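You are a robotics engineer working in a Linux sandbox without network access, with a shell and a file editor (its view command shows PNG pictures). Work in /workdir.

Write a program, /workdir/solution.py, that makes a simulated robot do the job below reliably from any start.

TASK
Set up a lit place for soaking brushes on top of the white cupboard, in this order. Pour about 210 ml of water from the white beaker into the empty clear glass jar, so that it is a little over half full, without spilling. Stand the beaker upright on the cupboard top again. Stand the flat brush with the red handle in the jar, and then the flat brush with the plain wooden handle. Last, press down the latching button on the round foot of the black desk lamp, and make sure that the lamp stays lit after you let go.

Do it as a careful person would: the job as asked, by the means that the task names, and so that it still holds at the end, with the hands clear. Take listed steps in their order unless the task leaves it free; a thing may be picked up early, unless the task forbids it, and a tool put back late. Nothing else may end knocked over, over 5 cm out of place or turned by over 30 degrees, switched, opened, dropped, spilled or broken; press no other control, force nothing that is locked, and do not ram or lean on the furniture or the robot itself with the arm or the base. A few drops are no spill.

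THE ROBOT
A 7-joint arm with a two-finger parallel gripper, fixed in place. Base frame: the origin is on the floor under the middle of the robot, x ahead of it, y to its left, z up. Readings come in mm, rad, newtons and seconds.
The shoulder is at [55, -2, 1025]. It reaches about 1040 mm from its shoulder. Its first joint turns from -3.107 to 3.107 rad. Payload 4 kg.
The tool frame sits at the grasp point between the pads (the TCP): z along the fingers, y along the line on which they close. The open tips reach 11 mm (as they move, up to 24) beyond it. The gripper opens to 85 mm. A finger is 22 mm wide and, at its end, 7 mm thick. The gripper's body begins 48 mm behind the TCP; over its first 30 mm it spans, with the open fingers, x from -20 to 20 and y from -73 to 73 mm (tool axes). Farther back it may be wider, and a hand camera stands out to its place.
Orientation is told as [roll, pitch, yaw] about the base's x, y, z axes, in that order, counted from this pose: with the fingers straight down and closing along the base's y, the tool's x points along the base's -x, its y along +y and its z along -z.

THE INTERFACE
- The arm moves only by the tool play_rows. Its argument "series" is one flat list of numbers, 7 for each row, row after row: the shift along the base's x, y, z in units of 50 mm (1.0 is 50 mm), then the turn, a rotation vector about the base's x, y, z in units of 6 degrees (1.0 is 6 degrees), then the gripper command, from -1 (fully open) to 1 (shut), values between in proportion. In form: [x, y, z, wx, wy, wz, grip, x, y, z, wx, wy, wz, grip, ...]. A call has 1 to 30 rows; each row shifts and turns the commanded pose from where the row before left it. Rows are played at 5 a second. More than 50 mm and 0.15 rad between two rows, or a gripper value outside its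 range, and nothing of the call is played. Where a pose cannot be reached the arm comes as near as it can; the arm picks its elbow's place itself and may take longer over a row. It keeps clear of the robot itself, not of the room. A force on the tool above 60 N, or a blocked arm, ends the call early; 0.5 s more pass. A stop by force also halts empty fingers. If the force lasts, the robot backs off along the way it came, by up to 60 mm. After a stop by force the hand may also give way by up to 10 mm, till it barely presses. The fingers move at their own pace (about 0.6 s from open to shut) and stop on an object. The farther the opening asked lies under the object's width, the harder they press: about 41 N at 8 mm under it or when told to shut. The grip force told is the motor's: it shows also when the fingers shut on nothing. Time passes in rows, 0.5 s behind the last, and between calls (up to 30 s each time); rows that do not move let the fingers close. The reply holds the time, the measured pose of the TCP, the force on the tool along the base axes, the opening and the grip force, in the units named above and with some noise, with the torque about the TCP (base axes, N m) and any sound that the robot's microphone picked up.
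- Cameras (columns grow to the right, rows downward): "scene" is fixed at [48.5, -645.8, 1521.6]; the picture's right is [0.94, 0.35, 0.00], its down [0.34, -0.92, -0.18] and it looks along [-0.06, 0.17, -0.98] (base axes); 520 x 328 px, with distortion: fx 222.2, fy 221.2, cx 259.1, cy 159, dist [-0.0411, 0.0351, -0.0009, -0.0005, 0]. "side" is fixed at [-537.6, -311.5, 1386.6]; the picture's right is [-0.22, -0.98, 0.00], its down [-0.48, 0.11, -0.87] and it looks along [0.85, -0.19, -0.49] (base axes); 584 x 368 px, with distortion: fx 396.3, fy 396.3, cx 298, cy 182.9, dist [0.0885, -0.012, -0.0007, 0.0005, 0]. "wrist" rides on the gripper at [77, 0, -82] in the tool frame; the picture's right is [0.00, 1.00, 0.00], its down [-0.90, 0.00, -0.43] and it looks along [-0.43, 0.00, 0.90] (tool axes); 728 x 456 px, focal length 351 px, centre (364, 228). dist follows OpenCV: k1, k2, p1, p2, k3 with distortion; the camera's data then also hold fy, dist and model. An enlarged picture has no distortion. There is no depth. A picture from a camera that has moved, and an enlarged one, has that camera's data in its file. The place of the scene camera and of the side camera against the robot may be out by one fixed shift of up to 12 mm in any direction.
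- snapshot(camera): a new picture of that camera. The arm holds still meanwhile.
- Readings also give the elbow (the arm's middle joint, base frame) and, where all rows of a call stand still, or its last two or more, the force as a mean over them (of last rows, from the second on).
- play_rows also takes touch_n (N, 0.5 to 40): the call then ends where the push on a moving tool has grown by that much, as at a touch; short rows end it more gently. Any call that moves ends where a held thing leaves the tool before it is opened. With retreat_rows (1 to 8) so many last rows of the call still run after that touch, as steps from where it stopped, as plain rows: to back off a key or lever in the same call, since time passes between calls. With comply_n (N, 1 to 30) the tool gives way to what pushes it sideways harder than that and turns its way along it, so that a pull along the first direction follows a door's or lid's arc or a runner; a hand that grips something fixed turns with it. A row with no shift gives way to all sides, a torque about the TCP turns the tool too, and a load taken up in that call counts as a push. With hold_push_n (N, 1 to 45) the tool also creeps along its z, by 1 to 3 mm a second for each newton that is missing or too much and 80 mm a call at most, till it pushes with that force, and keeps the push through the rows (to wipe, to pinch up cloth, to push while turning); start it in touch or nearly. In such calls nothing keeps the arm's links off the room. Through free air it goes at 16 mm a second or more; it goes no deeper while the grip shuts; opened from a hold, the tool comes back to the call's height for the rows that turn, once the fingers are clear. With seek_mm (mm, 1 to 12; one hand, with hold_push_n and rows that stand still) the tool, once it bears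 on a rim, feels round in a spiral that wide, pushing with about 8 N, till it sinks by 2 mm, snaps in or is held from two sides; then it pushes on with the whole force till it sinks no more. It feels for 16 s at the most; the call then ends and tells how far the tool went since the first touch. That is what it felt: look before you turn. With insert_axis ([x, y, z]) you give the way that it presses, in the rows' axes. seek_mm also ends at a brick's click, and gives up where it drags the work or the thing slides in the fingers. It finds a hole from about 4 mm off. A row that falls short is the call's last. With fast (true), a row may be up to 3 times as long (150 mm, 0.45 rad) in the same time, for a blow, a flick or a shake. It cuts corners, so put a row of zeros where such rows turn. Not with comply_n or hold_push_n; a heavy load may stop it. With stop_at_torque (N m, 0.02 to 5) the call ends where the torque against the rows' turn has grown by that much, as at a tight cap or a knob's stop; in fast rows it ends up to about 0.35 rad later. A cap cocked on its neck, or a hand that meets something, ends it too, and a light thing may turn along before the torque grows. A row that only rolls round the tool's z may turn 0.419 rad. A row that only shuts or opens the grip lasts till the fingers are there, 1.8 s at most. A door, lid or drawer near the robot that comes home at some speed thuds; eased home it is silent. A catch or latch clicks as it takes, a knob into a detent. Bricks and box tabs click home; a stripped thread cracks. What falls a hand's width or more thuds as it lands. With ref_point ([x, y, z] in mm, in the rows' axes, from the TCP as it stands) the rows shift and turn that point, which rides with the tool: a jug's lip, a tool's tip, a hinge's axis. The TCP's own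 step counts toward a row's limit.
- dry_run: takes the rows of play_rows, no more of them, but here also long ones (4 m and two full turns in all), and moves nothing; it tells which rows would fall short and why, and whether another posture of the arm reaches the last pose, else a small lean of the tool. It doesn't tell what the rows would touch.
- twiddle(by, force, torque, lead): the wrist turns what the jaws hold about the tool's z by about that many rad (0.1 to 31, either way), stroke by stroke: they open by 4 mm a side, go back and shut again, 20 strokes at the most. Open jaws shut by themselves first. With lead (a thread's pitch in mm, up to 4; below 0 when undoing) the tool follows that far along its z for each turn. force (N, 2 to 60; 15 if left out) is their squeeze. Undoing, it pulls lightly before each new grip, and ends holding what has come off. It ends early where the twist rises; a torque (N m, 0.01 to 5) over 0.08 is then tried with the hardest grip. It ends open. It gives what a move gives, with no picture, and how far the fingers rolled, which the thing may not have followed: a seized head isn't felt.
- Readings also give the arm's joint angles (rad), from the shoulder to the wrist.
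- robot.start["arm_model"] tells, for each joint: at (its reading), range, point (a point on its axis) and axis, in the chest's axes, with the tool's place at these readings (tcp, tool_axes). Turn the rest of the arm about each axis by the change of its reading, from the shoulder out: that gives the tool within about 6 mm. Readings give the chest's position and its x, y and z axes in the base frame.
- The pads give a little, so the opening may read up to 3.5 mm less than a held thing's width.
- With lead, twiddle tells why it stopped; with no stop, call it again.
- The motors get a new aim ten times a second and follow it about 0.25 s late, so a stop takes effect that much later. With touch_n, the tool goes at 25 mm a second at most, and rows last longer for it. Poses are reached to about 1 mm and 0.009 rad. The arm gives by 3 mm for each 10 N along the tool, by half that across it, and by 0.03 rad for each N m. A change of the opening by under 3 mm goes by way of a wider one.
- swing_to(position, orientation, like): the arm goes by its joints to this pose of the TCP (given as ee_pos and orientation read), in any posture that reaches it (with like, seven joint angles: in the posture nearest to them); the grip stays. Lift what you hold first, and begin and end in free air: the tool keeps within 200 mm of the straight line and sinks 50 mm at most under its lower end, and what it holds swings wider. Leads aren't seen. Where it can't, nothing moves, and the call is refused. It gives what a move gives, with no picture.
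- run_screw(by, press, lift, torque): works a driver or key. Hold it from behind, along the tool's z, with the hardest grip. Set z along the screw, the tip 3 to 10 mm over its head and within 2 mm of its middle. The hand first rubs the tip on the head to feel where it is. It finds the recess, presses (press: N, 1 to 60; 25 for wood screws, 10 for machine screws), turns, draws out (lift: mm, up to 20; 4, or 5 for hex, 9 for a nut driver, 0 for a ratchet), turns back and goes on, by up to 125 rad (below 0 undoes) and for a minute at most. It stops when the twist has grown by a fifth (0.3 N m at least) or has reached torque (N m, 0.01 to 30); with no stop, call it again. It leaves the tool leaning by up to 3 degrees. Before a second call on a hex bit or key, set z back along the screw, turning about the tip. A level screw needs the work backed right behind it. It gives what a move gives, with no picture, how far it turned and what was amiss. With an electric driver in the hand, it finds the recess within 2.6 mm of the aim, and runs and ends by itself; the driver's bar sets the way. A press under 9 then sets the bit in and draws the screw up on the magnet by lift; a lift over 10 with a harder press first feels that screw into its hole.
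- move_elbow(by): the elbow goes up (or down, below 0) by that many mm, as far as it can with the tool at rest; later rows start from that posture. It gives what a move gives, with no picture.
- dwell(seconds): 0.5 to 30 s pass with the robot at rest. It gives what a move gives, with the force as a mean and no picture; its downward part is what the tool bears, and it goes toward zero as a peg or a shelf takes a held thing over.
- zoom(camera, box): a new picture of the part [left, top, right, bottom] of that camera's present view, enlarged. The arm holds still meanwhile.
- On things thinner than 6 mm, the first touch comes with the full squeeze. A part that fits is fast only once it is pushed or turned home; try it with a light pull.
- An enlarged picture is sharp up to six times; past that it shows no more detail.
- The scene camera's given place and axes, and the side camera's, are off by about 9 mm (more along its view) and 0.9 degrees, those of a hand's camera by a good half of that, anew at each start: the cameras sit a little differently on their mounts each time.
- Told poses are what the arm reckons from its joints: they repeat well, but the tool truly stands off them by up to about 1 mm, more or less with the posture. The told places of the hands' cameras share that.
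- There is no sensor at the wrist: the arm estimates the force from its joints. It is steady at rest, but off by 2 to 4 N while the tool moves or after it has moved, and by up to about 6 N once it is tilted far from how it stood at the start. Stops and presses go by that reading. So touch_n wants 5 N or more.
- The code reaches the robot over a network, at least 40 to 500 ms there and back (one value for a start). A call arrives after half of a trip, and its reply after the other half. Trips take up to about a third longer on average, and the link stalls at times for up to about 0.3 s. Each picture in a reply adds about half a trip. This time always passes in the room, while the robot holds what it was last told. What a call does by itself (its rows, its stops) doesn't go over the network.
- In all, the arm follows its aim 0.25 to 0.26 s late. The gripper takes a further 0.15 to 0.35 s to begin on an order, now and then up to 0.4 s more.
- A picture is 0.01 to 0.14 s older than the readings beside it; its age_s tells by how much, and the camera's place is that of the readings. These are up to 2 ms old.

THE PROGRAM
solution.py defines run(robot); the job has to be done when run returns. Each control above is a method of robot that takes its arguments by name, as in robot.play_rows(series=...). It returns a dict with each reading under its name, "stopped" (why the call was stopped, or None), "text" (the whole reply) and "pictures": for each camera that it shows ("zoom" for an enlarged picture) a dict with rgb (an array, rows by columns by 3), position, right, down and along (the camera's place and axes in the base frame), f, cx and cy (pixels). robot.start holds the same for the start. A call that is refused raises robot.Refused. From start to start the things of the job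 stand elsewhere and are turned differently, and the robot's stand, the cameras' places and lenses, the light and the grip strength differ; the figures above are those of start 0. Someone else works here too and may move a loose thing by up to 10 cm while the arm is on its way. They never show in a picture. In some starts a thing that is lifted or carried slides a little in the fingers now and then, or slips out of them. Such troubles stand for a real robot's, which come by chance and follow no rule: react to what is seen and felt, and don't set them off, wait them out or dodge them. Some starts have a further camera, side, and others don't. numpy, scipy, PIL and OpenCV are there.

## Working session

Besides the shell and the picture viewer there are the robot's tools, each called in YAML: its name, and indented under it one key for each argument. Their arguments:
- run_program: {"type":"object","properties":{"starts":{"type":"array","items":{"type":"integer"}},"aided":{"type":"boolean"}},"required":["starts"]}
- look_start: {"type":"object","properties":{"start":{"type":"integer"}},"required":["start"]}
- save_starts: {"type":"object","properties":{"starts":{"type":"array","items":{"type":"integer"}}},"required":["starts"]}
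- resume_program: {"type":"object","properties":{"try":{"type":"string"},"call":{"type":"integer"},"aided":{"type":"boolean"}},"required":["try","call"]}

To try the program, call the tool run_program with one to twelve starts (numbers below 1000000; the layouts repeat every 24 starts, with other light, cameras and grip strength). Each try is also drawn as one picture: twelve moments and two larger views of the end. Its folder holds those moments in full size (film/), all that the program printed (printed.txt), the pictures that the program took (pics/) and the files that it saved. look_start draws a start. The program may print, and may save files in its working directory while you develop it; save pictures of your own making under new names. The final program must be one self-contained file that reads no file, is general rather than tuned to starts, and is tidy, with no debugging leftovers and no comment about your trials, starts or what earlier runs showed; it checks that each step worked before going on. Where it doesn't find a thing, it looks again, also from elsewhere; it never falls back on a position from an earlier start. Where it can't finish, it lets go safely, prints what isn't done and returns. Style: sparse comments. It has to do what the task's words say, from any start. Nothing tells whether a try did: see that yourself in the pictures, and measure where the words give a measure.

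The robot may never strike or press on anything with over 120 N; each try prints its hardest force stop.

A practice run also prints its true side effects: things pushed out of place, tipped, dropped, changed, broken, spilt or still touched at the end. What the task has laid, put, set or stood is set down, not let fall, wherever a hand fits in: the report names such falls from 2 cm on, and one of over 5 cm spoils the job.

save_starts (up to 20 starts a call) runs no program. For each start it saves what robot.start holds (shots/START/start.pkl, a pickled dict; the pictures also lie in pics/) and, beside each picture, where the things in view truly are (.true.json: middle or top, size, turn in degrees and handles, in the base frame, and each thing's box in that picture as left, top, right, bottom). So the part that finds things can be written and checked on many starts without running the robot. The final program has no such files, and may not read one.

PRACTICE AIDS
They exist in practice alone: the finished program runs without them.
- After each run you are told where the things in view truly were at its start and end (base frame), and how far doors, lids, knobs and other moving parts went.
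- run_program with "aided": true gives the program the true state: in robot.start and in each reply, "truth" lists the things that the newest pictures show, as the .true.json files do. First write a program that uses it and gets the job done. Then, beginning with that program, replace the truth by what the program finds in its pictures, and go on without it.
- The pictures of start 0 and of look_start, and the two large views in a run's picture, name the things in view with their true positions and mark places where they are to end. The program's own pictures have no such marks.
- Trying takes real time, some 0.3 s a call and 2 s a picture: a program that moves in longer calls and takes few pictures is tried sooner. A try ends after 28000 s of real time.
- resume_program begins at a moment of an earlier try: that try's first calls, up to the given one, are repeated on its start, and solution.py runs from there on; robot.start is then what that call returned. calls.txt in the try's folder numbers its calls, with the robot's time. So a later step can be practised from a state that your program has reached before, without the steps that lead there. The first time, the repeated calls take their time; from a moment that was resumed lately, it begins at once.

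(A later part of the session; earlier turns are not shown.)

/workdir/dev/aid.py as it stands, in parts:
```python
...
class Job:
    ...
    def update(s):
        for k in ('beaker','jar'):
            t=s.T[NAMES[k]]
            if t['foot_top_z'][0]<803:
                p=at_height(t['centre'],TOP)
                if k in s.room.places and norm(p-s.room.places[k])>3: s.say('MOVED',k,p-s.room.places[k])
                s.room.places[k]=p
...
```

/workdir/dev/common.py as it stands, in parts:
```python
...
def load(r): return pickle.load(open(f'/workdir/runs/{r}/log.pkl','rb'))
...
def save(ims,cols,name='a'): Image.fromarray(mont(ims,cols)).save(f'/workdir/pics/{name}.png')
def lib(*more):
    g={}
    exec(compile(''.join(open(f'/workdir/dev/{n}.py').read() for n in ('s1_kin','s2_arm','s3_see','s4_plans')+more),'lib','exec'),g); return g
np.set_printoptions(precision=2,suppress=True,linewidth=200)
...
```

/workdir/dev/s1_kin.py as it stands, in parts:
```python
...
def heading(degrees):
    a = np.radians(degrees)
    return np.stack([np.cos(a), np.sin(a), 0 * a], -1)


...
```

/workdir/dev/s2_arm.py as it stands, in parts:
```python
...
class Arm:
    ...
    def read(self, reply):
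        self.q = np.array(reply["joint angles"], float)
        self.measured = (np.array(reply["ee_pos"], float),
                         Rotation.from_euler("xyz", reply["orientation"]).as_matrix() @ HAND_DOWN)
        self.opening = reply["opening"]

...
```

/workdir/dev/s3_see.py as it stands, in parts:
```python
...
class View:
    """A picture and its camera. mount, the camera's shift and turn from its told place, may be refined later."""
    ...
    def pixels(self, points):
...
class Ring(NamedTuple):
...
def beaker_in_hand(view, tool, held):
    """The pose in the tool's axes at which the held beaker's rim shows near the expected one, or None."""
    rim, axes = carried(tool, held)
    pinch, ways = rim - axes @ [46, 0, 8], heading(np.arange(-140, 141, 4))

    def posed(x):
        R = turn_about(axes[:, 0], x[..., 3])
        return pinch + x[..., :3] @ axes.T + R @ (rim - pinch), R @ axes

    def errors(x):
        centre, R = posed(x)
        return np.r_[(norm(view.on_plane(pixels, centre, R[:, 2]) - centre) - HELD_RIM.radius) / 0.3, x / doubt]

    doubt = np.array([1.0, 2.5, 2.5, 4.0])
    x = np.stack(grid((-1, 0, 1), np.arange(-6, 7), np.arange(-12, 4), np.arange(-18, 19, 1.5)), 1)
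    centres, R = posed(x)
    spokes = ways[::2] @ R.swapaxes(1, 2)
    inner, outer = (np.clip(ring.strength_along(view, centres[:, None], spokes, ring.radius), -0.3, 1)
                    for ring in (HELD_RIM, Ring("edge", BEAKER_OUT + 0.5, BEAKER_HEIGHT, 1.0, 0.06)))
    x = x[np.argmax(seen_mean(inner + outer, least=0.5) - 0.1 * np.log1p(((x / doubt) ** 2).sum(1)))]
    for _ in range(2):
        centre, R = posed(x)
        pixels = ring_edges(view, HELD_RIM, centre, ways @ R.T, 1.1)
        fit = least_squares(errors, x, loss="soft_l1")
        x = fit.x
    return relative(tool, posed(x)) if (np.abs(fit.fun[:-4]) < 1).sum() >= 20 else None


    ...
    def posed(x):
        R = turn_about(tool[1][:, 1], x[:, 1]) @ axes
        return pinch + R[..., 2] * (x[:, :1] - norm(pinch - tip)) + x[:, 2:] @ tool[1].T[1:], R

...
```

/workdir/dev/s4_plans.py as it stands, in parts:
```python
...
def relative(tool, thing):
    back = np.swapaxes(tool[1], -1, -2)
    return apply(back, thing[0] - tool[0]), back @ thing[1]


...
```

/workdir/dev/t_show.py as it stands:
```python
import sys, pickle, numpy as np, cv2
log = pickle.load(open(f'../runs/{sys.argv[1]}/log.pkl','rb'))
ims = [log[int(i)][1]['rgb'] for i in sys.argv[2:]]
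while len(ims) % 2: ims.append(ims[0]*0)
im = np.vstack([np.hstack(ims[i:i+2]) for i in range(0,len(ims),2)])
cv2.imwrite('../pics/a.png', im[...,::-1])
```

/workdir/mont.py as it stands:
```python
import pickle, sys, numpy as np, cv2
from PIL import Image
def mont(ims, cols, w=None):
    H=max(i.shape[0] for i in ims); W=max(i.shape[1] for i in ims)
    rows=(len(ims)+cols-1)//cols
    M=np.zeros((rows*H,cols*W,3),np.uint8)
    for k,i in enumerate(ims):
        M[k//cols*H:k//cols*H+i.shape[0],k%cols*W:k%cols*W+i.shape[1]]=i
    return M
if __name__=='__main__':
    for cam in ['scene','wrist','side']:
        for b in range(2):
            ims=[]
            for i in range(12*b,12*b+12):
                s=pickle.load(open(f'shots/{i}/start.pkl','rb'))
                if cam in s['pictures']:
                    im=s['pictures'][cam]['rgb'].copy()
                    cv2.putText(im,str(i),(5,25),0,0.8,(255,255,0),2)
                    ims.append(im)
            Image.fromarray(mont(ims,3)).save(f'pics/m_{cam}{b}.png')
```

run_program:
  starts: [150,151,152,153,154,155,156,157,158,159,160,141]

```text
start 150: the program ran to its end; ended at 302 s after 145 calls; force stops 0; side effects: none; picture: runs/032_start150/film.png
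truly, at the start (base frame, mm): white beaker middle [392.0, -418.0, 860.0], turned -11.0 degrees; water jar middle [538.0, -529.0, 847.0], turned 51.0 degrees; supply cupboard top top [635.0, -210.0, 800.0], turned -135.0 degrees; red flat brush middle [608.0, -85.0, 805.0], turned -45.0 degrees; water jar top [538.0, -529.0, 805.0], turned 51.0 degrees; wooden paste brush middle [578.0, -125.0, 805.0], turned 137.0 degrees
truly, at the end (base frame, mm): white beaker middle [392.0, -420.0, 860.0], turned -17.0 degrees; water jar middle [538.0, -528.0, 847.0], turned 52.0 degrees; supply cupboard top top [635.0, -210.0, 800.0], turned -135.0 degrees; red flat brush middle [538.0, -505.0, 886.0], turned -92.0 degrees; water jar top [538.0, -528.0, 805.0], turned 52.0 degrees; wooden paste brush middle [506.0, -528.0, 904.0], turned 3.0 degrees; desk lamp switch middle [821.0, -109.0, 822.0], slid to -0.0 (shut 0.0, open 2.0); paint rag middle [502.0, -254.0, 801.0], its own corners [[356.0, -255.0, 801.0], [493.0, -393.0, 801.0], [634.0, -256.0, 802.0], [498.0, -118.0, 802.0]], 100% lying open
truly, parts that move: desk lamp switch slides from 0 (shut) to 2 (open) mm: -0 at the start, -0 to 1.4 on the way, -0 at the end; right supply cupboard door turns from 0 (shut) to 108 (open) degrees: 0 at the start, 0 to 0 on the way, 0 at the end; left supply cupboard door turns from 0 (shut) to 108 (open) degrees: 0 at the start, 0 to 0 on the way, 0 at the end
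The jar holds about 211 ml.
Trying again: the fingers have missed the red brush.
Both brushes stand in the water and the lamp is lit.

start 151: the program ran to its end; ended at 469 s after 234 calls; force stops 0; side effects: none; picture: runs/032_start151/film.png
truly, at the start (base frame, mm): white beaker middle [228.0, -372.0, 860.0], turned -3.0 degrees; water jar middle [335.0, -453.0, 847.0], turned 13.0 degrees; supply cupboard top top [494.0, -140.0, 800.0], turned -135.0 degrees; red flat brush middle [590.0, -141.0, 805.0], turned 129.0 degrees; water jar top [335.0, -453.0, 805.0], turned 13.0 degrees; wooden paste brush middle [482.0, -255.0, 806.0], turned 125.0 degrees; desk lamp switch middle [680.0, -38.0, 822.0], slid to -0.0 (shut 0.0, open 2.0); paint rag middle [360.0, -183.0, 801.0], its own corners [[214.0, -184.0, 801.0], [351.0, -323.0, 801.0], [492.0, -186.0, 802.0], [356.0, -47.0, 802.0]], 100% lying open; desk lamp middle [662.0, 46.0, 1028.0], turned -135.0 degrees
truly, at the end (base frame, mm): white beaker middle [227.0, -374.0, 860.0], turned -7.0 degrees; water jar middle [335.0, -453.0, 847.0], turned 13.0 degrees; supply cupboard top top [494.0, -140.0, 800.0], turned -135.0 degrees; red flat brush middle [325.0, -475.0, 886.0], turned 61.0 degrees; water jar top [335.0, -453.0, 805.0], turned 13.0 degrees; wooden paste brush middle [304.0, -453.0, 905.0], turned -11.0 degrees; desk lamp switch middle [680.0, -38.0, 822.0], slid to -0.0 (shut 0.0, open 2.0); paint rag middle [356.0, -181.0, 801.0], its own corners [[211.0, -180.0, 801.0], [344.0, -320.0, 801.0], [488.0, -187.0, 802.0], [355.0, -45.0, 802.0]], 100% lying open
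truly, parts that move: desk lamp switch slides from 0 (shut) to 2 (open) mm: -0 at the start, -0 to 1.6 on the way, -0 at the end; left supply cupboard door turns from 0 (shut) to 108 (open) degrees: 0 at the start, 0 to 0 on the way, 0 at the end; right supply cupboard door turns from 0 (shut) to 108 (open) degrees: 0 at the start, 0 to 0 on the way, 0 at the end
The jar holds about 213 ml.
Trying again: the arm was stopped on its way.
The wooden brush has slipped out of the fingers.
Both brushes stand in the water and the lamp is lit.

start 152: the program ran to its end; ended at 312 s after 128 calls; force stops 0; side effects: none; picture: runs/032_start152/film.png
truly, at the start (base frame, mm): white beaker middle [62.0, -482.0, 860.0], turned 166.0 degrees; water jar middle [209.0, -627.0, 847.0], turned -168.0 degrees; supply cupboard top top [400.0, -498.0, 800.0], turned 180.0 degrees; red flat brush middle [466.0, -482.0, 805.0], turned -71.0 degrees; water jar top [209.0, -627.0, 805.0], turned -168.0 degrees; wooden paste brush middle [349.0, -590.0, 805.0], turned -80.0 degrees; desk lamp switch middle [603.0, -558.0, 822.0], slid to -0.0 (shut 0.0, open 2.0); paint rag middle [275.0, -434.0, 801.0], its own corners [[171.0, -332.0, 801.0], [170.0, -527.0, 801.0], [366.0, -529.0, 801.0], [368.0, -335.0, 802.0]], 100% lying open
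truly, at the end (base frame, mm): white beaker middle [63.0, -481.0, 860.0], turned 163.0 degrees; water jar middle [209.0, -627.0, 847.0], turned -168.0 degrees; supply cupboard top top [400.0, -498.0, 800.0], turned 180.0 degrees; red flat brush middle [232.0, -621.0, 887.0], turned -169.0 degrees; water jar top [209.0, -627.0, 805.0], turned -168.0 degrees; wooden paste brush middle [223.0, -656.0, 899.0], turned 119.0 degrees; desk lamp switch middle [603.0, -558.0, 822.0], slid to -0.0 (shut 0.0, open 2.0); paint rag middle [277.0, -438.0, 801.0], its own corners [[174.0, -334.0, 801.0], [171.0, -529.0, 801.0], [363.0, -534.0, 804.0], [372.0, -341.0, 802.0]], 100% lying open
truly, parts that move: desk lamp switch slides from 0 (shut) to 2 (open) mm: -0 at the start, -0 to 1.5 on the way, -0 at the end; right supply cupboard door turns from 0 (shut) to 108 (open) degrees: 0 at the start, 0 to 0 on the way, 0 at the end; left supply cupboard door turns from 0 (shut) to 108 (open) degrees: 0 at the start, 0 to 0 on the way, 0 at the end
The jar holds about 212 ml.
Both brushes stand in the water and the lamp is lit.

start 153: the program ran to its end; ended at 307 s after 158 calls; force stops 0; side effects: none; picture: runs/032_start153/film.png
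truly, at the start (base frame, mm): white beaker middle [290.0, -427.0, 860.0], turned 91.0 degrees; water jar middle [492.0, -371.0, 847.0], turned -137.0 degrees; supply cupboard top top [529.0, -175.0, 800.0], turned -135.0 degrees; red flat brush middle [545.0, -61.0, 805.0], turned -35.0 degrees; wooden paste brush middle [621.0, -262.0, 805.0], turned -162.0 degrees; desk lamp switch middle [715.0, -74.0, 822.0], slid to -0.0 (shut 0.0, open 2.0); paint rag middle [396.0, -218.0, 801.0], its own corners [[249.0, -220.0, 801.0], [387.0, -358.0, 801.0], [527.0, -221.0, 802.0], [391.0, -83.0, 802.0]], 100% lying open; desk lamp middle [697.0, 10.0, 1028.0], turned -135.0 degrees
truly, at the end (base frame, mm): white beaker middle [290.0, -430.0, 860.0], turned 94.0 degrees; water jar middle [492.0, -371.0, 847.0], turned -137.0 degrees; supply cupboard top top [529.0, -175.0, 800.0], turned -135.0 degrees; red flat brush middle [515.0, -364.0, 886.0], turned -164.0 degrees; wooden paste brush middle [500.0, -401.0, 904.0], turned 103.0 degrees; desk lamp switch middle [715.0, -74.0, 822.0], slid to -0.0 (shut 0.0, open 2.0); paint rag middle [400.0, -219.0, 801.0], its own corners [[254.0, -222.0, 801.0], [393.0, -359.0, 801.0], [529.0, -221.0, 803.0], [395.0, -83.0, 802.0]], 100% lying open
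truly, parts that move: desk lamp switch slides from 0 (shut) to 2 (open) mm: -0 at the start, -0 to 1.7 on the way, -0 at the end; right supply cupboard door turns from 0 (shut) to 108 (open) degrees: 0 at the start, 0 to 0 on the way, 0 at the end; left supply cupboard door turns from 0 (shut) to 108 (open) degrees: 0 at the start, 0 to 0 on the way, 0 at the end
The jar holds about 210 ml.
Both brushes stand in the water and the lamp is lit.

start 154: the program ran to its end; ended at 342 s after 160 calls; force stops 0; side effects: none; picture: runs/032_start154/film.png
truly, at the start (base frame, mm): white beaker middle [200.0, -355.0, 860.0], turned 154.0 degrees; water jar middle [386.0, -509.0, 847.0], turned -103.0 degrees; supply cupboard top top [494.0, -211.0, 800.0], turned -135.0 degrees; red flat brush middle [567.0, -106.0, 805.0], turned -53.0 degrees; water jar top [386.0, -509.0, 805.0], turned -103.0 degrees; wooden paste brush middle [519.0, -265.0, 805.0], turned 107.0 degrees; desk lamp switch middle [680.0, -109.0, 822.0], slid to -0.0 (shut 0.0, open 2.0); desk lamp middle [662.0, -25.0, 1028.0], turned -135.0 degrees
truly, at the end (base frame, mm): white beaker middle [200.0, -354.0, 860.0], turned 155.0 degrees; water jar middle [386.0, -509.0, 847.0], turned -103.0 degrees; supply cupboard top top [494.0, -211.0, 800.0], turned -135.0 degrees; red flat brush middle [403.0, -492.0, 887.0], turned -139.0 degrees; water jar top [386.0, -509.0, 805.0], turned -103.0 degrees; wooden paste brush middle [415.0, -524.0, 903.0], turned 155.0 degrees; desk lamp switch middle [680.0, -109.0, 822.0], slid to -0.0 (shut 0.0, open 2.0); paint rag middle [360.0, -254.0, 801.0], its own corners [[214.0, -255.0, 801.0], [351.0, -394.0, 801.0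], [492.0, -256.0, 802.0], [356.0, -118.0, 802.0]], 100% lying open
truly, parts that move: desk lamp switch slides from 0 (shut) to 2 (open) mm: -0 at the start, -0 to 1.6 on the way, -0 at the end; right supply cupboard door turns from 0 (shut) to 108 (open) degrees: 0 at the start, 0 to 0 on the way, 0 at the end; left supply cupboard door turns from 0 (shut) to 108 (open) degrees: 0 at the start, 0 to 0 on the way, 0 at the end
The jar holds about 210 ml.
Trying again: the red brush has been moved.
Both brushes stand in the water and the lamp is lit.

start 155: the program ran to its end; ended at 250 s after 132 calls; force stops 0; side effects: none; picture: runs/032_start155/film.png
truly, at the start (base frame, mm): white beaker middle [33.0, -457.0, 860.0], turned -162.0 degrees; water jar middle [49.0, -609.0, 847.0], turned -42.0 degrees; supply cupboard top top [350.0, -498.0, 800.0], turned 180.0 degrees; red flat brush middle [373.0, -404.0, 805.0], turned 96.0 degrees; water jar top [49.0, -609.0, 805.0], turned -42.0 degrees; wooden paste brush middle [383.0, -586.0, 805.0], turned -6.0 degrees; desk lamp switch middle [553.0, -558.0, 822.0], slid to -0.0 (shut 0.0, open 2.0); paint rag middle [225.0, -434.0, 801.0], its own corners [[121.0, -332.0, 801.0], [120.0, -527.0, 801.0], [316.0, -529.0, 802.0], [318.0, -335.0, 802.0]], 100% lying open
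truly, at the end (base frame, mm): white beaker middle [32.0, -457.0, 860.0], turned -165.0 degrees; water jar middle [49.0, -609.0, 847.0], turned -42.0 degrees; supply cupboard top top [350.0, -498.0, 800.0], turned 180.0 degrees; red flat brush middle [29.0, -622.0, 886.0], turned 30.0 degrees; water jar top [49.0, -609.0, 805.0], turned -42.0 degrees; wooden paste brush middle [27.0, -586.0, 904.0], turned -47.0 degrees; desk lamp switch middle [553.0, -558.0, 822.0], slid to -0.0 (shut 0.0, open 2.0); paint rag middle [225.0, -434.0, 801.0], its own corners [[121.0, -332.0, 801.0], [120.0, -527.0, 801.0], [316.0, -529.0, 802.0], [318.0, -335.0, 802.0]], 100% lying open
truly, parts that move: desk lamp switch slides from 0 (shut) to 2 (open) mm: -0 at the start, -0 to 1.5 on the way, -0 at the end; right supply cupboard door turns from 0 (shut) to 108 (open) degrees: 0 at the start, 0 to 0 on the way, 0 at the end; left supply cupboard door turns from 0 (shut) to 108 (open) degrees: 0 at the start, 0 to 0 on the way, 0 at the end
The jar holds about 209 ml.
Both brushes stand in the water and the lamp is lit.

start 156: the program ran to its end; ended at 303 s after 147 calls; force stops 0; side effects: none; picture: runs/032_start156/film.png
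truly, at the start (base frame, mm): white beaker middle [76.0, -599.0, 860.0], turned 152.0 degrees; water jar middle [225.0, -647.0, 847.0], turned -18.0 degrees; supply cupboard top top [400.0, -498.0, 800.0], turned 180.0 degrees; red flat brush middle [488.0, -472.0, 805.0], turned -120.0 degrees; water jar top [225.0, -647.0, 805.0], turned -18.0 degrees; wooden paste brush middle [387.0, -485.0, 805.0], turned 87.0 degrees; desk lamp switch middle [603.0, -558.0, 822.0], slid to -0.0 (shut 0.0, open 2.0); paint rag middle [275.0, -434.0, 801.0], its own corners [[171.0, -332.0, 801.0], [170.0, -527.0, 801.0], [366.0, -530.0, 802.0], [368.0, -335.0, 802.0]], 100% lying open
truly, at the end (base frame, mm): white beaker middle [76.0, -600.0, 860.0], turned 150.0 degrees; water jar middle [225.0, -647.0, 847.0], turned -18.0 degrees; supply cupboard top top [400.0, -498.0, 800.0], turned 180.0 degrees; red flat brush middle [248.0, -644.0, 886.0], turned -170.0 degrees; water jar top [225.0, -647.0, 805.0], turned -18.0 degrees; wooden paste brush middle [241.0, -674.0, 903.0], turned 126.0 degrees; desk lamp switch middle [603.0, -558.0, 822.0], slid to -0.0 (shut 0.0, open 2.0); paint rag middle [279.0, -439.0, 801.0], its own corners [[169.0, -342.0, 801.0], [179.0, -536.0, 801.0], [375.0, -529.0, 802.0], [367.0, -335.0, 802.0]], 100% lying open
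truly, parts that move: desk lamp switch slides from 0 (shut) to 2 (open) mm: -0 at the start, -0 to 1.4 on the way, -0 at the end; left supply cupboard door turns from 0 (shut) to 108 (open) degrees: 0 at the start, 0 to 0 on the way, 0 at the end; right supply cupboard door turns from 0 (shut) to 108 (open) degrees: 0 at the start, 0 to 0 on the way, 0 at the end
The jar holds about 210 ml.
Both brushes stand in the water and the lamp is lit.

start 157: the program ran to its end; ended at 328 s after 163 calls; force stops 0; side effects: none; picture: runs/032_start157/film.png
truly, at the start (base frame, mm): white beaker middle [192.0, -228.0, 860.0], turned -79.0 degrees; water jar middle [324.0, -392.0, 847.0], turned -79.0 degrees; supply cupboard top top [529.0, -105.0, 800.0], turned -135.0 degrees; red flat brush middle [561.0, -6.0, 805.0], turned 145.0 degrees; water jar top [324.0, -392.0, 805.0], turned -79.0 degrees; wooden paste brush middle [595.0, -233.0, 805.0], turned -124.0 degrees; desk lamp switch middle [715.0, -3.0, 822.0], slid to -0.0 (shut 0.0, open 2.0); paint rag middle [396.0, -148.0, 801.0], its own corners [[249.0, -149.0, 801.0], [387.0, -288.0, 801.0], [527.0, -150.0, 802.0], [391.0, -12.0, 802.0]], 100% lying open; desk lamp middle [697.0, 81.0, 1028.0], turned -135.0 degrees
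truly, at the end (base frame, mm): white beaker middle [192.0, -227.0, 860.0], turned -81.0 degrees; water jar middle [324.0, -392.0, 847.0], turned -79.0 degrees; supply cupboard top top [529.0, -105.0, 800.0], turned -135.0 degrees; red flat brush middle [311.0, -411.0, 886.0], turned 61.0 degrees; water jar top [324.0, -392.0, 805.0], turned -79.0 degrees; wooden paste brush middle [292.0, -391.0, 904.0], turned 4.0 degrees; desk lamp switch middle [715.0, -3.0, 822.0], slid to -0.0 (shut 0.0, open 2.0); paint rag middle [396.0, -148.0, 801.0], its own corners [[249.0, -149.0, 801.0], [387.0, -288.0, 801.0], [527.0, -150.0, 802.0], [391.0, -12.0, 802.0]], 100% lying open
truly, parts that move: desk lamp switch slides from 0 (shut) to 2 (open) mm: -0 at the start, -0 to 1.7 on the way, -0 at the end; right supply cupboard door turns from 0 (shut) to 108 (open) degrees: 0 at the start, 0 to 0 on the way, 0 at the end; left supply cupboard door turns from 0 (shut) to 108 (open) degrees: 0 at the start, 0 to 0 on the way, 0 at the end
The jar holds about 207 ml.
Trying again: the red brush has been moved.
Both brushes stand in the water and the lamp is lit.

start 158: the program ran to its end; ended at 323 s after 137 calls; force stops 0; side effects: none; picture: runs/032_start158/film.png
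truly, at the start (base frame, mm): white beaker middle [209.0, -363.0, 860.0], turned -65.0 degrees; water jar middle [342.0, -556.0, 847.0], turned -12.0 degrees; supply cupboard top top [529.0, -246.0, 800.0], turned -135.0 degrees; red flat brush middle [584.0, -191.0, 805.0], turned -31.0 degrees; water jar top [342.0, -556.0, 805.0], turned -12.0 degrees; wooden paste brush middle [616.0, -364.0, 805.0], turned 43.0 degrees; desk lamp switch middle [715.0, -144.0, 822.0], slid to -0.0 (shut 0.0, open 2.0)
truly, at the end (base frame, mm): white beaker middle [197.0, -357.0, 860.0], turned -61.0 degrees; water jar middle [342.0, -556.0, 847.0], turned -12.0 degrees; supply cupboard top top [529.0, -246.0, 800.0], turned -135.0 degrees; red flat brush middle [362.0, -568.0, 886.0], turned 149.0 degrees; water jar top [342.0, -556.0, 805.0], turned -12.0 degrees; wooden paste brush middle [365.0, -533.0, 904.0], turned -134.0 degrees; desk lamp switch middle [715.0, -144.0, 822.0], slid to -0.0 (shut 0.0, open 2.0); paint rag middle [396.0, -289.0, 801.0], its own corners [[250.0, -290.0, 801.0], [387.0, -429.0, 801.0], [528.0, -292.0, 802.0], [392.0, -153.0, 802.0]], 100% lying open
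truly, parts that move: desk lamp switch slides from 0 (shut) to 2 (open) mm: -0 at the start, -0 to 1.6 on the way, -0 at the end; right supply cupboard door turns from 0 (shut) to 108 (open) degrees: 0 at the start, 0 to 0 on the way, 0 at the end; left supply cupboard door turns from 0 (shut) to 108 (open) degrees: 0 at the start, 0 to 0 on the way, 0 at the end
The jar holds about 215 ml.
Both brushes stand in the water and the lamp is lit.

start 159: the program ran to its end; ended at 355 s after 154 calls; force stops 0; side effects: none; picture: runs/032_start159/film.png
truly, at the start (base frame, mm): white beaker middle [392.0, -496.0, 860.0], turned 10.0 degrees; water jar middle [482.0, -377.0, 847.0], turned -121.0 degrees; supply cupboard top top [529.0, -175.0, 800.0], turned -135.0 degrees; red flat brush middle [565.0, -70.0, 805.0], turned -21.0 degrees; water jar top [482.0, -377.0, 805.0], turned -121.0 degrees; wooden paste brush middle [615.0, -278.0, 805.0], turned 64.0 degrees; desk lamp switch middle [715.0, -74.0, 822.0], slid to -0.0 (shut 0.0, open 2.0); desk lamp middle [697.0, 10.0, 1028.0], turned -135.0 degrees; paint rag middle [396.0, -218.0, 801.0], its own corners [[250.0, -220.0, 801.0], [387.0, -358.0, 801.0], [528.0, -221.0, 802.0], [392.0, -83.0, 802.0]], 100% lying open
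truly, at the end (base frame, mm): white beaker middle [391.0, -496.0, 860.0], turned 8.0 degrees; water jar middle [482.0, -377.0, 847.0], turned -121.0 degrees; supply cupboard top top [529.0, -175.0, 800.0], turned -135.0 degrees; red flat brush middle [505.0, -372.0, 886.0], turned -165.0 degrees; wooden paste brush middle [492.0, -408.0, 903.0], turned 110.0 degrees; desk lamp switch middle [715.0, -74.0, 822.0], slid to -0.0 (shut 0.0, open 2.0); paint rag middle [396.0, -218.0, 801.0], its own corners [[250.0, -220.0, 801.0], [387.0, -358.0, 801.0], [528.0, -221.0, 802.0], [392.0, -83.0, 802.0]], 100% lying open
truly, parts that move: desk lamp switch slides from 0 (shut) to 2 (open) mm: -0 at the start, -0 to 1.6 on the way, -0 at the end; left supply cupboard door turns from 0 (shut) to 108 (open) degrees: 0 at the start, 0 to 0 on the way, 0 at the end; right supply cupboard door turns from 0 (shut) to 108 (open) degrees: 0 at the start, 0 to 0 on the way, 0 at the end
The jar holds about 205 ml.
Both brushes stand in the water and the lamp is lit.

start 160: the program ran to its end; ended at 297 s after 145 calls; force stops 0; side effects: none; picture: runs/032_start160/film.png
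truly, at the start (base frame, mm): white beaker middle [258.0, -269.0, 860.0], turned -3.0 degrees; water jar middle [407.0, -479.0, 847.0], turned 123.0 degrees; supply cupboard top top [564.0, -140.0, 800.0], turned -135.0 degrees; red flat brush middle [588.0, -54.0, 805.0], turned 116.0 degrees; water jar top [407.0, -479.0, 805.0], turned 123.0 degrees; wooden paste brush middle [553.0, -350.0, 805.0], turned -168.0 degrees; desk lamp switch middle [750.0, -38.0, 822.0], slid to -0.0 (shut 0.0, open 2.0); paint rag middle [431.0, -183.0, 801.0], its own corners [[285.0, -184.0, 801.0], [422.0, -323.0, 801.0], [563.0, -186.0, 802.0], [427.0, -47.0, 802.0]], 100% lying open
truly, at the end (base frame, mm): white beaker middle [258.0, -271.0, 860.0], turned -6.0 degrees; water jar middle [407.0, -479.0, 847.0], turned 123.0 degrees; supply cupboard top top [564.0, -140.0, 800.0], turned -135.0 degrees; red flat brush middle [390.0, -495.0, 886.0], turned 49.0 degrees; water jar top [407.0, -479.0, 805.0], turned 123.0 degrees; wooden paste brush middle [434.0, -496.0, 903.0], turned 145.0 degrees; paint rag middle [431.0, -183.0, 801.0], its own corners [[285.0, -184.0, 801.0], [422.0, -323.0, 801.0], [563.0, -186.0, 802.0], [427.0, -47.0, 802.0]], 100% lying open
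truly, parts that move: desk lamp switch slides from 0 (shut) to 2 (open) mm: -0 at the start, -0 to 1.7 on the way, -0 at the end; right supply cupboard door turns from 0 (shut) to 108 (open) degrees: 0 at the start, 0 to 0 on the way, 0 at the end; left supply cupboard door turns from 0 (shut) to 108 (open) degrees: 0 at the start, 0 to 0 on the way, 0 at the end
The jar holds about 213 ml.
Both brushes stand in the water and the lamp is lit.

start 141: the program ran to its end; ended at 311 s after 143 calls; force stops 0; side effects: none; picture: runs/032_start141/film.png
truly, at the start (base frame, mm): white beaker middle [173.0, -249.0, 860.0], turned 119.0 degrees; water jar middle [402.0, -370.0, 847.0], turned -37.0 degrees; supply cupboard top top [529.0, -104.0, 800.0], turned -135.0 degrees; red flat brush middle [578.0, -16.0, 805.0], turned -31.0 degrees; water jar top [402.0, -370.0, 805.0], turned -37.0 degrees; wooden paste brush middle [515.0, -260.0, 805.0], turned -6.0 degrees; paint rag middle [396.0, -148.0, 801.0], its own corners [[250.0, -149.0, 801.0], [387.0, -287.0, 801.0], [528.0, -150.0, 802.0], [391.0, -12.0, 802.0]], 100% lying open
truly, at the end (base frame, mm): white beaker middle [172.0, -250.0, 860.0], turned 116.0 degrees; water jar middle [402.0, -370.0, 847.0], turned -37.0 degrees; supply cupboard top top [529.0, -104.0, 800.0], turned -135.0 degrees; red flat brush middle [425.0, -364.0, 886.0], turned -164.0 degrees; water jar top [402.0, -370.0, 805.0], turned -37.0 degrees; wooden paste brush middle [402.0, -338.0, 904.0], turned -90.0 degrees; desk lamp switch middle [715.0, -3.0, 822.0], slid to -0.0 (shut 0.0, open 2.0); paint rag middle [396.0, -148.0, 801.0], its own corners [[250.0, -149.0, 801.0], [387.0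, -287.0, 801.0], [528.0, -150.0, 802.0], [391.0, -12.0, 802.0]], 100% lying open
truly, parts that move: desk lamp switch slides from 0 (shut) to 2 (open) mm: -0 at the start, -0 to 1.4 on the way, -0 at the end; right supply cupboard door turns from 0 (shut) to 108 (open) degrees: 0 at the start, 0 to 0 on the way, 0 at the end; left supply cupboard door turns from 0 (shut) to 108 (open) degrees: 0 at the start, 0 to 0 on the way, 0 at the end
The jar holds about 214 ml.
Both brushes stand in the water and the lamp is lit.
```

```bash
cd /workdir; ls runs/032_start150/film; cat > dev/ends.py <<'E'
import sys,glob,cv2,numpy as np
ims=[]
for r in sorted(glob.glob(f'/workdir/runs/{sys.argv[1]}_*')):
    fs=sorted(f for f in glob.glob(r+'/film/*.png'))
    sc=[f for f in fs if 'wrist' not in f]
    a,b=cv2.imread(sc[0]),cv2.imread(sc[-1])
    im=np.hstack([cv2.resize(x,(300,190),interpolation=cv2.INTER_AREA) for x in (a,b)]); cv2.putText(im,r.split('start')[1],(5,18),0,0.6,(0,255,255),2); ims.append(im)
while len(ims)%3: ims.append(ims[0]*0)
cv2.imwrite('/workdir/pics/a.png',np.vstack([np.hstack(ims[i:i+3]) for i in range(0,len(ims),3)]))
E
python3 dev/ends.py 032
```

```text
00_0s.png
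01_20s.png
02_41s.png
03_60s.png
04_79s.png
05_99s.png
06_120s.png
07_149s.png
08_180s.png
09_219s.png
10_260s.png
11_302s.png
```

View /workdir/pics/a.png

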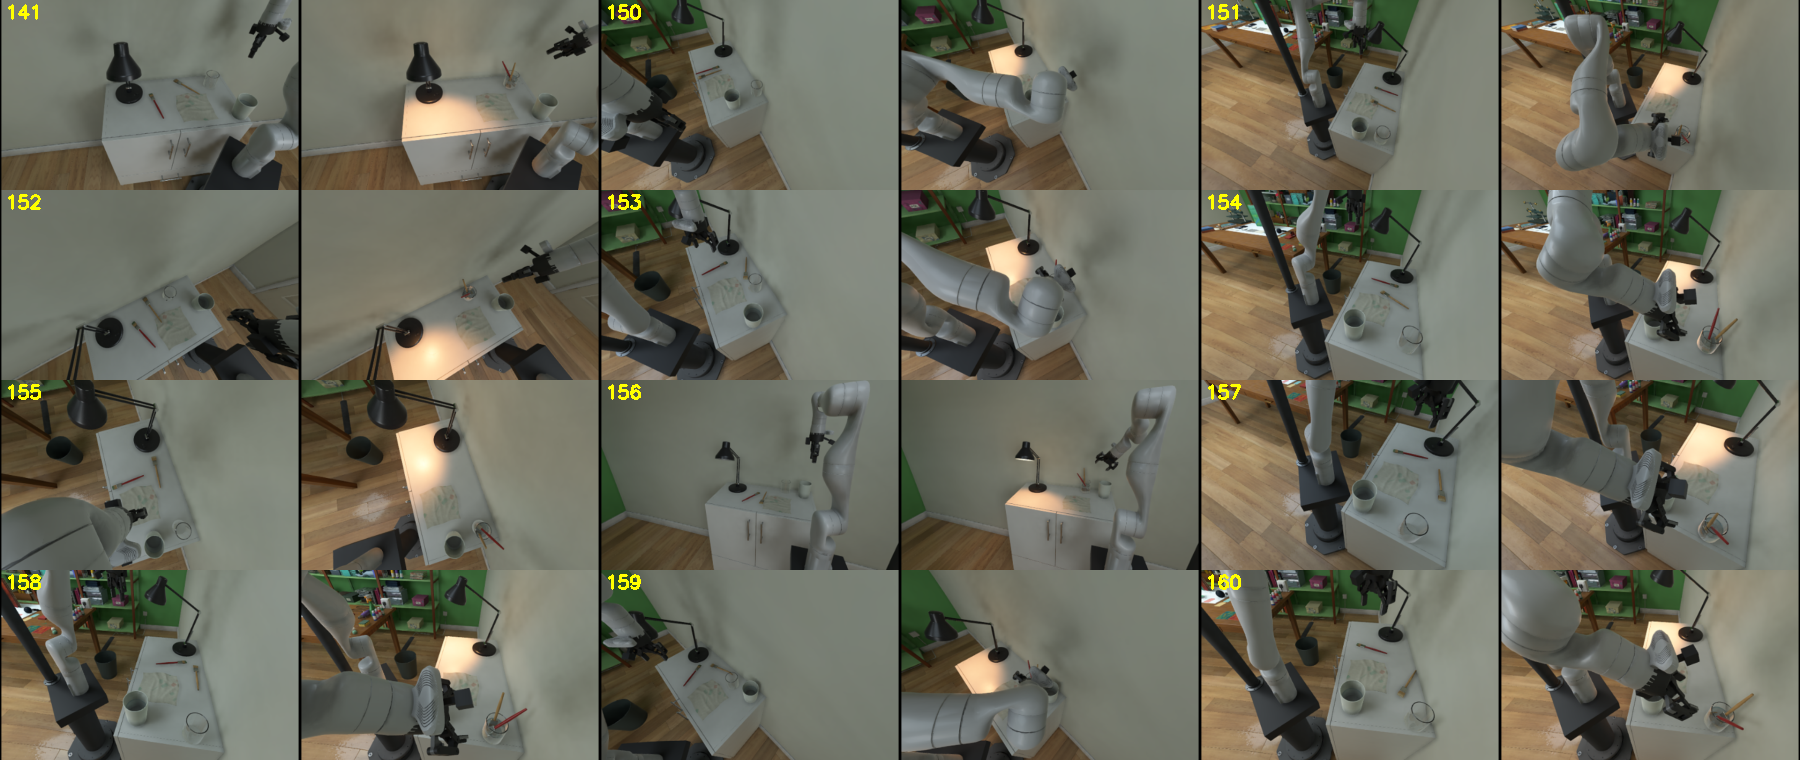

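```bash
cd /workdir; cat > dev/margins.py <<'E'
import sys,glob,re
for r in sorted(sum((glob.glob(f'/workdir/runs/{a}_*') for a in sys.argv[1:]),[])):
    t=open(r+'/out.txt').read(); L=t.splitlines()
    last=lambda key:[re.findall(r'(-?\d+\.\d+)\)?\s*(?:\d+\.\ds)?\s*$',l)[0] for l in L if key in l and re.findall(r'(-?\d+\.\d+)\)?\s*(?:\d+\.\ds)?\s*$',l)]
    miss=[l.split('spot ')[1].split()[0] for l in L if 'spot ' in l and 'False' in l and 'foot' not in l]
    print(r.split('start')[1],'pics',t.count(' pic '),'ref',t.count('REFUSED'),'relay',t.count('= plan_relay'),'miss',''.join(m[0] for m in miss),'bk None',len([l for l in L if 'beaker_in_hand' in l and 'None' in l]),
      'ringF',len([l for l in L if 'ring_shows' in l and 'False' in l]),'wl None',len([l for l in L if 'water_level' in l and 'None' in l]),
      'hand',min(last('= brush_in_hand')or['-']),'stand',' '.join(last('= search_standing')),'btn',' '.join(last('= search_button')),'lit',' '.join(last('= brightening')), 'heard', ''.join(x[0] for x in re.findall(r'heard: (\w+)',t)))
E
python3 dev/margins.py 026 032; grep -v -E "search_ring|= find |> find |pic " runs/032_start150/out.txt | cut -c1-150 | sed -n '/stand_brush red/,/insert red/p'
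```

```text
138 pics 45 ref 0 relay 0 miss bbbbbbbbbbbbbbbbbbbbb bk None 0 ringF 0 wl None 0 hand - stand  btn  lit  heard tt
139 pics 39 ref 1 relay 1 miss w bk None 0 ringF 0 wl None 0 hand 0.67 stand 0.86 0.79 0.63 0.79 btn 0.09 0.52 0.40 lit 0.49 heard c
140 pics 39 ref 2 relay 1 miss w bk None 0 ringF 0 wl None 0 hand 0.68 stand 0.84 0.80 0.82 0.82 btn 0.03 0.34 0.36 lit 0.52 heard c
141 pics 58 ref 3 relay 0 miss bbbbbbbbbbbbbbbbbb bk None 0 ringF 0 wl None 0 hand - stand  btn  lit  heard 
142 pics 39 ref 3 relay 0 miss ww bk None 0 ringF 0 wl None 0 hand 0.67 stand 0.86 0.74 0.86 0.82 btn 0.02 0.38 0.42 lit 0.57 heard c
143 pics 37 ref 0 relay 0 miss  bk None 0 ringF 0 wl None 0 hand 0.67 stand 0.84 0.75 0.78 0.80 btn 0.15 0.57 0.40 lit 0.59 heard c
144 pics 39 ref 1 relay 1 miss ww bk None 0 ringF 0 wl None 0 hand 0.69 stand 0.83 0.79 0.85 0.76 btn 0.12 0.36 0.31 lit 0.47 heard c
145 pics 37 ref 1 relay 0 miss w bk None 0 ringF 0 wl None 0 hand 0.61 stand 0.83 0.80 0.58 0.78 btn 0.04 0.41 0.32 lit 0.53 heard c
146 pics 42 ref 0 relay 2 miss  bk None 0 ringF 0 wl None 0 hand 0.65 stand 0.86 0.77 0.81 0.82 btn 0.02 0.61 0.35 lit 0.45 heard c
147 pics 42 ref 0 relay 1 miss w bk None 0 ringF 0 wl None 0 hand 0.68 stand 0.78 0.79 0.75 0.78 btn 0.10 0.01 0.16 0.33 0.21 0.36 lit 0.54 heard c
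148 pics 42 ref 0 relay 2 miss ww bk None 0 ringF 0 wl None 1 hand 0.63 stand 0.86 0.80 0.68 0.82 btn 0.16 0.38 0.27 lit 0.33 heard c
149 pics 42 ref 0 relay 1 miss w bk None 7 ringF 2 wl None 0 hand 0.65 stand 0.88 0.82 0.86 0.85 btn 0.20 0.55 0.46 lit 0.71 heard c
141 pics 38 ref 3 relay 0 miss  bk None 0 ringF 0 wl None 1 hand 0.68 stand 0.87 0.73 0.85 0.83 btn 0.08 0.60 0.47 lit 0.52 heard c
150 pics 40 ref 1 relay 0 miss  bk None 0 ringF 0 wl None 0 hand 0.62 stand 0.55 0.80 0.80 0.78 btn 0.23 0.53 0.41 lit 0.53 heard c
151 pics 61 ref 4 relay 3 miss bjbbbw bk None 0 ringF 0 wl None 1 hand 0.70 stand 0.88 0.12 0.06 0.10 0.86 0.82 0.85 btn 0.29 0.46 0.35 lit 0.57 heard tc
152 pics 37 ref 1 relay 0 miss w bk None 0 ringF 0 wl None 0 hand 0.64 stand 0.86 0.76 0.83 0.74 btn 0.26 0.53 0.42 lit 0.54 heard c
153 pics 41 ref 1 relay 1 miss  bk None 0 ringF 0 wl None 2 hand 0.71 stand 0.80 0.75 0.79 0.75 btn 0.11 0.52 0.46 lit 0.55 heard c
154 pics 43 ref 2 relay 2 miss  bk None 0 ringF 0 wl None 0 hand 0.47 stand 0.87 0.78 0.82 0.78 btn 0.20 0.45 0.34 lit 0.40 heard c
155 pics 39 ref 0 relay 0 miss w bk None 0 ringF 0 wl None 1 hand 0.74 stand 0.75 0.74 0.73 0.43 0.55 btn 0.18 0.58 0.41 lit 0.42 heard c
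156 pics 39 ref 1 relay 1 miss  bk None 0 ringF 0 wl None 0 hand 0.71 stand 0.84 0.80 0.82 0.79 btn 0.16 0.45 0.37 lit 0.39 heard c
157 pics 43 ref 5 relay 0 miss ww bk None 0 ringF 0 wl None 0 hand 0.65 stand 0.83 0.57 0.88 0.79 btn 0.06 0.01 0.04 0.16 0.19 0.24 lit 0.68 heard c
158 pics 40 ref 0 relay 0 miss w bk None 2 ringF 1 wl None 0 hand 0.60 stand 0.89 0.69 0.88 0.82 btn 0.29 0.60 0.49 lit 0.59 heard c
159 pics 39 ref 0 relay 1 miss w bk None 0 ringF 0 wl None 0 hand 0.69 stand 0.84 0.79 0.81 0.75 btn 0.09 0.57 0.45 lit 0.53 heard c
160 pics 40 ref 0 relay 1 miss w bk None 0 ringF 0 wl None 1 hand 0.77 stand 0.86 0.79 0.88 0.78 btn 0.23 0.56 0.48 lit 0.50 heard c
  107 > stand_brush red
  107  > fetch red
  111    = search_brush V19 red [ 673.6  -150. -> (([ 678.48 -156.3   805.  ],R),0.87,True) 
  111    spot red True [607.86 -85.5  805.  ] 
  111   = search_brush V19 wood [ 638.28 -186 -> (([504.73 -56.58 805.  ],R),0.87,True) 
  111   spot wood True [ 577.62 -125.03  805.  ] 
  111   = plan_brush ([ 678.48 -156.3   805 -> ((150,20,0,1),[0.11 0.38 0.   1.77 0.38 0.81 2.01],-12.03) 
  111   > pick red (150,20,0,1) [0.11 0.38 0.   1.77 0.38 0.81 2.01]
  113    play_rows call 56 at [ 550.7 -113.7 1006.5] F [-0.4, -1.6, 0.3] op 30.0 
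  123    play_rows call 60 at [566.6 -43.9 834.4] F [-1.3, -0.9, -0.4] op 30.0 
  125    play_rows call 61 at [566.2 -43.4 825.6] F [-0.8, 0.2, 0.6] op 30.0 stopped in row 10: the force on the tool changed by as much as was asked;
  126    play_rows call 62 at [566.2 -43.8 828. ] F [-0.6, -0.2, 0.6] op 30.0 
  127    play_rows call 63 at [566.3 -43.8 828. ] F [-1.0, -0.8, 0.1] op 0.0 
  127    ! pick Failed('the fingers have missed the red brush')
  127   ! fetch Failed('the fingers have missed the red brush')
  127  > recover 
  130   play_rows call 65 at [566.3 -43.8 828. ] F [-1.0, 0.0, 0.2] op 30.0 
  133  > fetch red
  138    = search_brush V21 red [ 673.38 -151. -> (([ 732.82 -235.97  805.  ],R),0.76,True) 
  138    spot red True [ 664.82 -162.65  805.  ] 
  141    = search_brush V22 red [ 663.34 -161. -> (([ 733.37 -236.1   805.  ],R),0.86,True) 
  141    spot red True [ 665.18 -162.95  805.  ] 
  141   = search_brush V22 wood [ 638.47 -185 -> (([505.44 -56.45 805.  ],R),0.83,True) 
  141   spot wood True [ 577.94 -125.32  805.  ] 
  141   = plan_brush ([ 733.37 -236.1   805 -> ((150,30,0,1),[0.05 0.45 0.   1.76 0.65 0.68 1.81],-19.17) 
  141   > pick red (150,30,0,1) [0.05 0.45 0.   1.76 0.65 0.68 1.81]
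  143    play_rows call 71 at [ 601.2 -157.8 1006.4] F [-0.7, -0.4, 0.9] op 30.0 
  154    play_rows call 75 at [ 622.2 -115.4  834.7] F [0.2, -0.3, 1.1] op 30.0 
  156    play_rows call 76 at [ 622.6 -116.   826.1] F [-1.3, -0.4, 1.1] op 30.0 stopped in row 10: the force on the tool changed by as much as was as
  157    play_rows call 77 at [ 622.5 -116.4  826.9] F [-1.3, 0.1, -0.9] op 30.0 
  158    play_rows call 78 at [ 622.5 -116.4  827. ] F [-1.1, 0.0, -1.1] op 9.7 
  162  > insert red
```

```bash
cd /workdir/dev; grep -v -E "search_ring|= find |> find " ../runs/026_start149/out.txt | cut -c1-130 | sed -n '/take_beaker/,/set_beaker_down/p' | grep -E "pic|beaker_in|ring_shows|spot"; python3 t_show.py 026_start149 10 11 12 13
```

```text
   45   pic 9 call 23
   45   spot beaker True [ 264.87 -461.82  920.  ] 
   51   pic 10 call 27
   51   = beaker_in_hand V10 ([ 293.9 -426.6  9 -> None 
   55   pic 11 call 30
   55   = beaker_in_hand V11 ([ 359.3 -448.6 10 -> None 
   55   spot jar True [ 424.25 -562.25  895.  ] 
   62   pic 12 call 33
   62   = beaker_in_hand V12 ([ 469.2 -505.4 10 -> None 
   67   pic 13 call 36
   67   = beaker_in_hand V13 ([ 466.3 -509.7 10 -> None 
   67   = ring_shows V13 band37 [ 424.25 -5 -> False 
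   73   pic 14 call 39
   73   = beaker_in_hand V14 ([ 359.5 -450.2 10 -> None 
   73   spot jar True [ 424.34 -562.21  895.  ] 
   79   pic 15 call 42
   79   = beaker_in_hand V15 ([ 468.2 -506.9 10 -> None 
   84   pic 16 call 45
   84   = beaker_in_hand V16 ([ 465.9 -510.9 10 -> None 
   84   = ring_shows V16 band37 [ 424.34 -5 -> False 
```

View /workdir/pics/a.png

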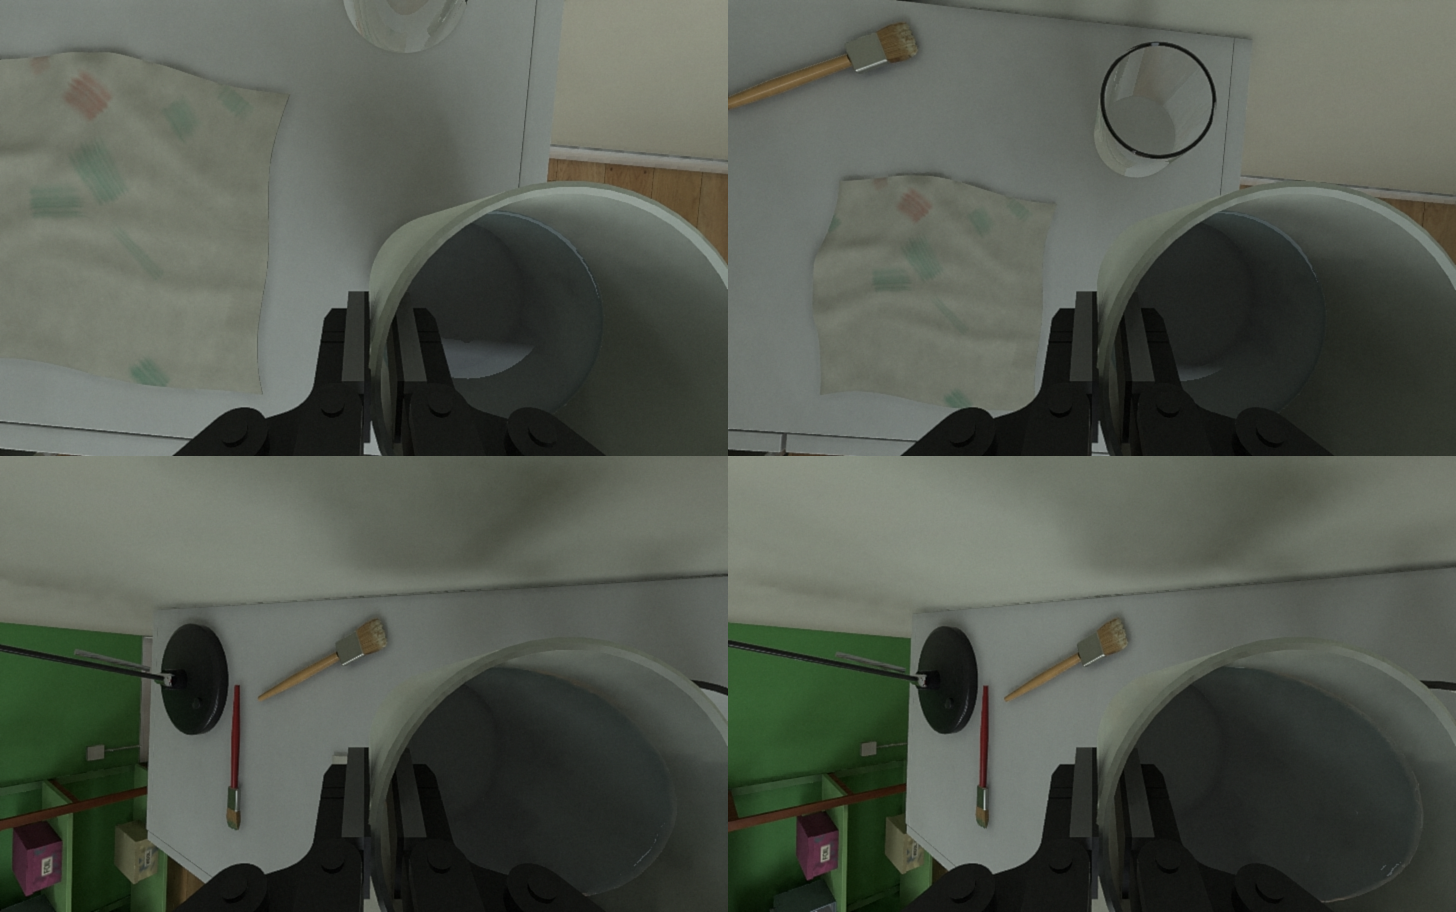

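```bash
cd /workdir/dev; cat > t_held3.py <<'E'
from common import *
src=''.join(open(f'/workdir/dev/{n}.py').read() for n in ('s1_kin','s2_arm','s3_see','s4_plans'))
src=src.replace("    return relative(tool, posed(x)) if (np.abs(fit.fun[:-4])","    DBG.update(x=x,pose=posed(x),pixels=pixels,n=(np.abs(fit.fun[:-4]) < 1).sum())\n    return relative(tool, posed(x)) if (np.abs(fit.fun[:-4])")
G={'DBG':{}}; exec(src,G); globals().update(G)
ims=[]
for a in sys.argv[1:]:
    r,i=a.split(':'); tag,p,T,tool,op,held,mount=load(r)[int(i)]
    v=View(p,mount,tool,op); h=beaker_in_hand(v,tool,held); D=G['DBG']; print(a,D['x'],D['n'],len(D['pixels']))
    im=cv2.resize(p['rgb'],None,fx=2,fy=2,interpolation=cv2.INTER_CUBIC); im=np.clip(im*1.5,0,255).astype(np.uint8)
    for rad,col in ((45,(255,0,0)),(47.5,(0,0,255))):
        for u in v.pixels(D['pose'][0]+heading(np.arange(0,360,3.))@D['pose'][1].T*rad): cv2.circle(im,tuple((u*2).astype(int)),1,col,-1)
    for u in D['pixels']: cv2.circle(im,tuple((u*2).astype(int)),2,(0,255,0),-1)
    ims.append(im[300:,700:] if v.pixels(D['pose'][0])[0]>364 else im[300:,:756])
save(ims,2)
E
python3 t_held3.py 026_start149:10 026_start149:11 026_start149:12 026_start149:13; grep -B1 "beaker_in_hand.*None" ../runs/032_start158/out.txt ../runs/019_start129/out.txt | cut -c1-120
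```

```text
026_start149:10 [  1.79  -1.53 -10.1   -5.39] 17 32
026_start149:11 [ 0.38 -0.92 -6.19 -0.18] 18 31
026_start149:12 [ -0.19  -4.24  -6.9  -13.47] 6 25
026_start149:13 [-0.56 -4.96 -7.34 -8.37] 13 29
../runs/032_start158/out.txt-   62   pic 10 call 27
../runs/032_start158/out.txt:   62   = beaker_in_hand V10 ([ 185.5 -402.6  9 -> None 
--
../runs/032_start158/out.txt-   97   pic 15 call 42
../runs/032_start158/out.txt:   97   = beaker_in_hand V15 ([ 281.8 -585.8 10 -> None 
--
../runs/019_start129/out.txt-   66   pic 12 call 32
../runs/019_start129/out.txt:   66   = beaker_in_hand V12 ([ 445.5 -423.1 10 -> None 
```

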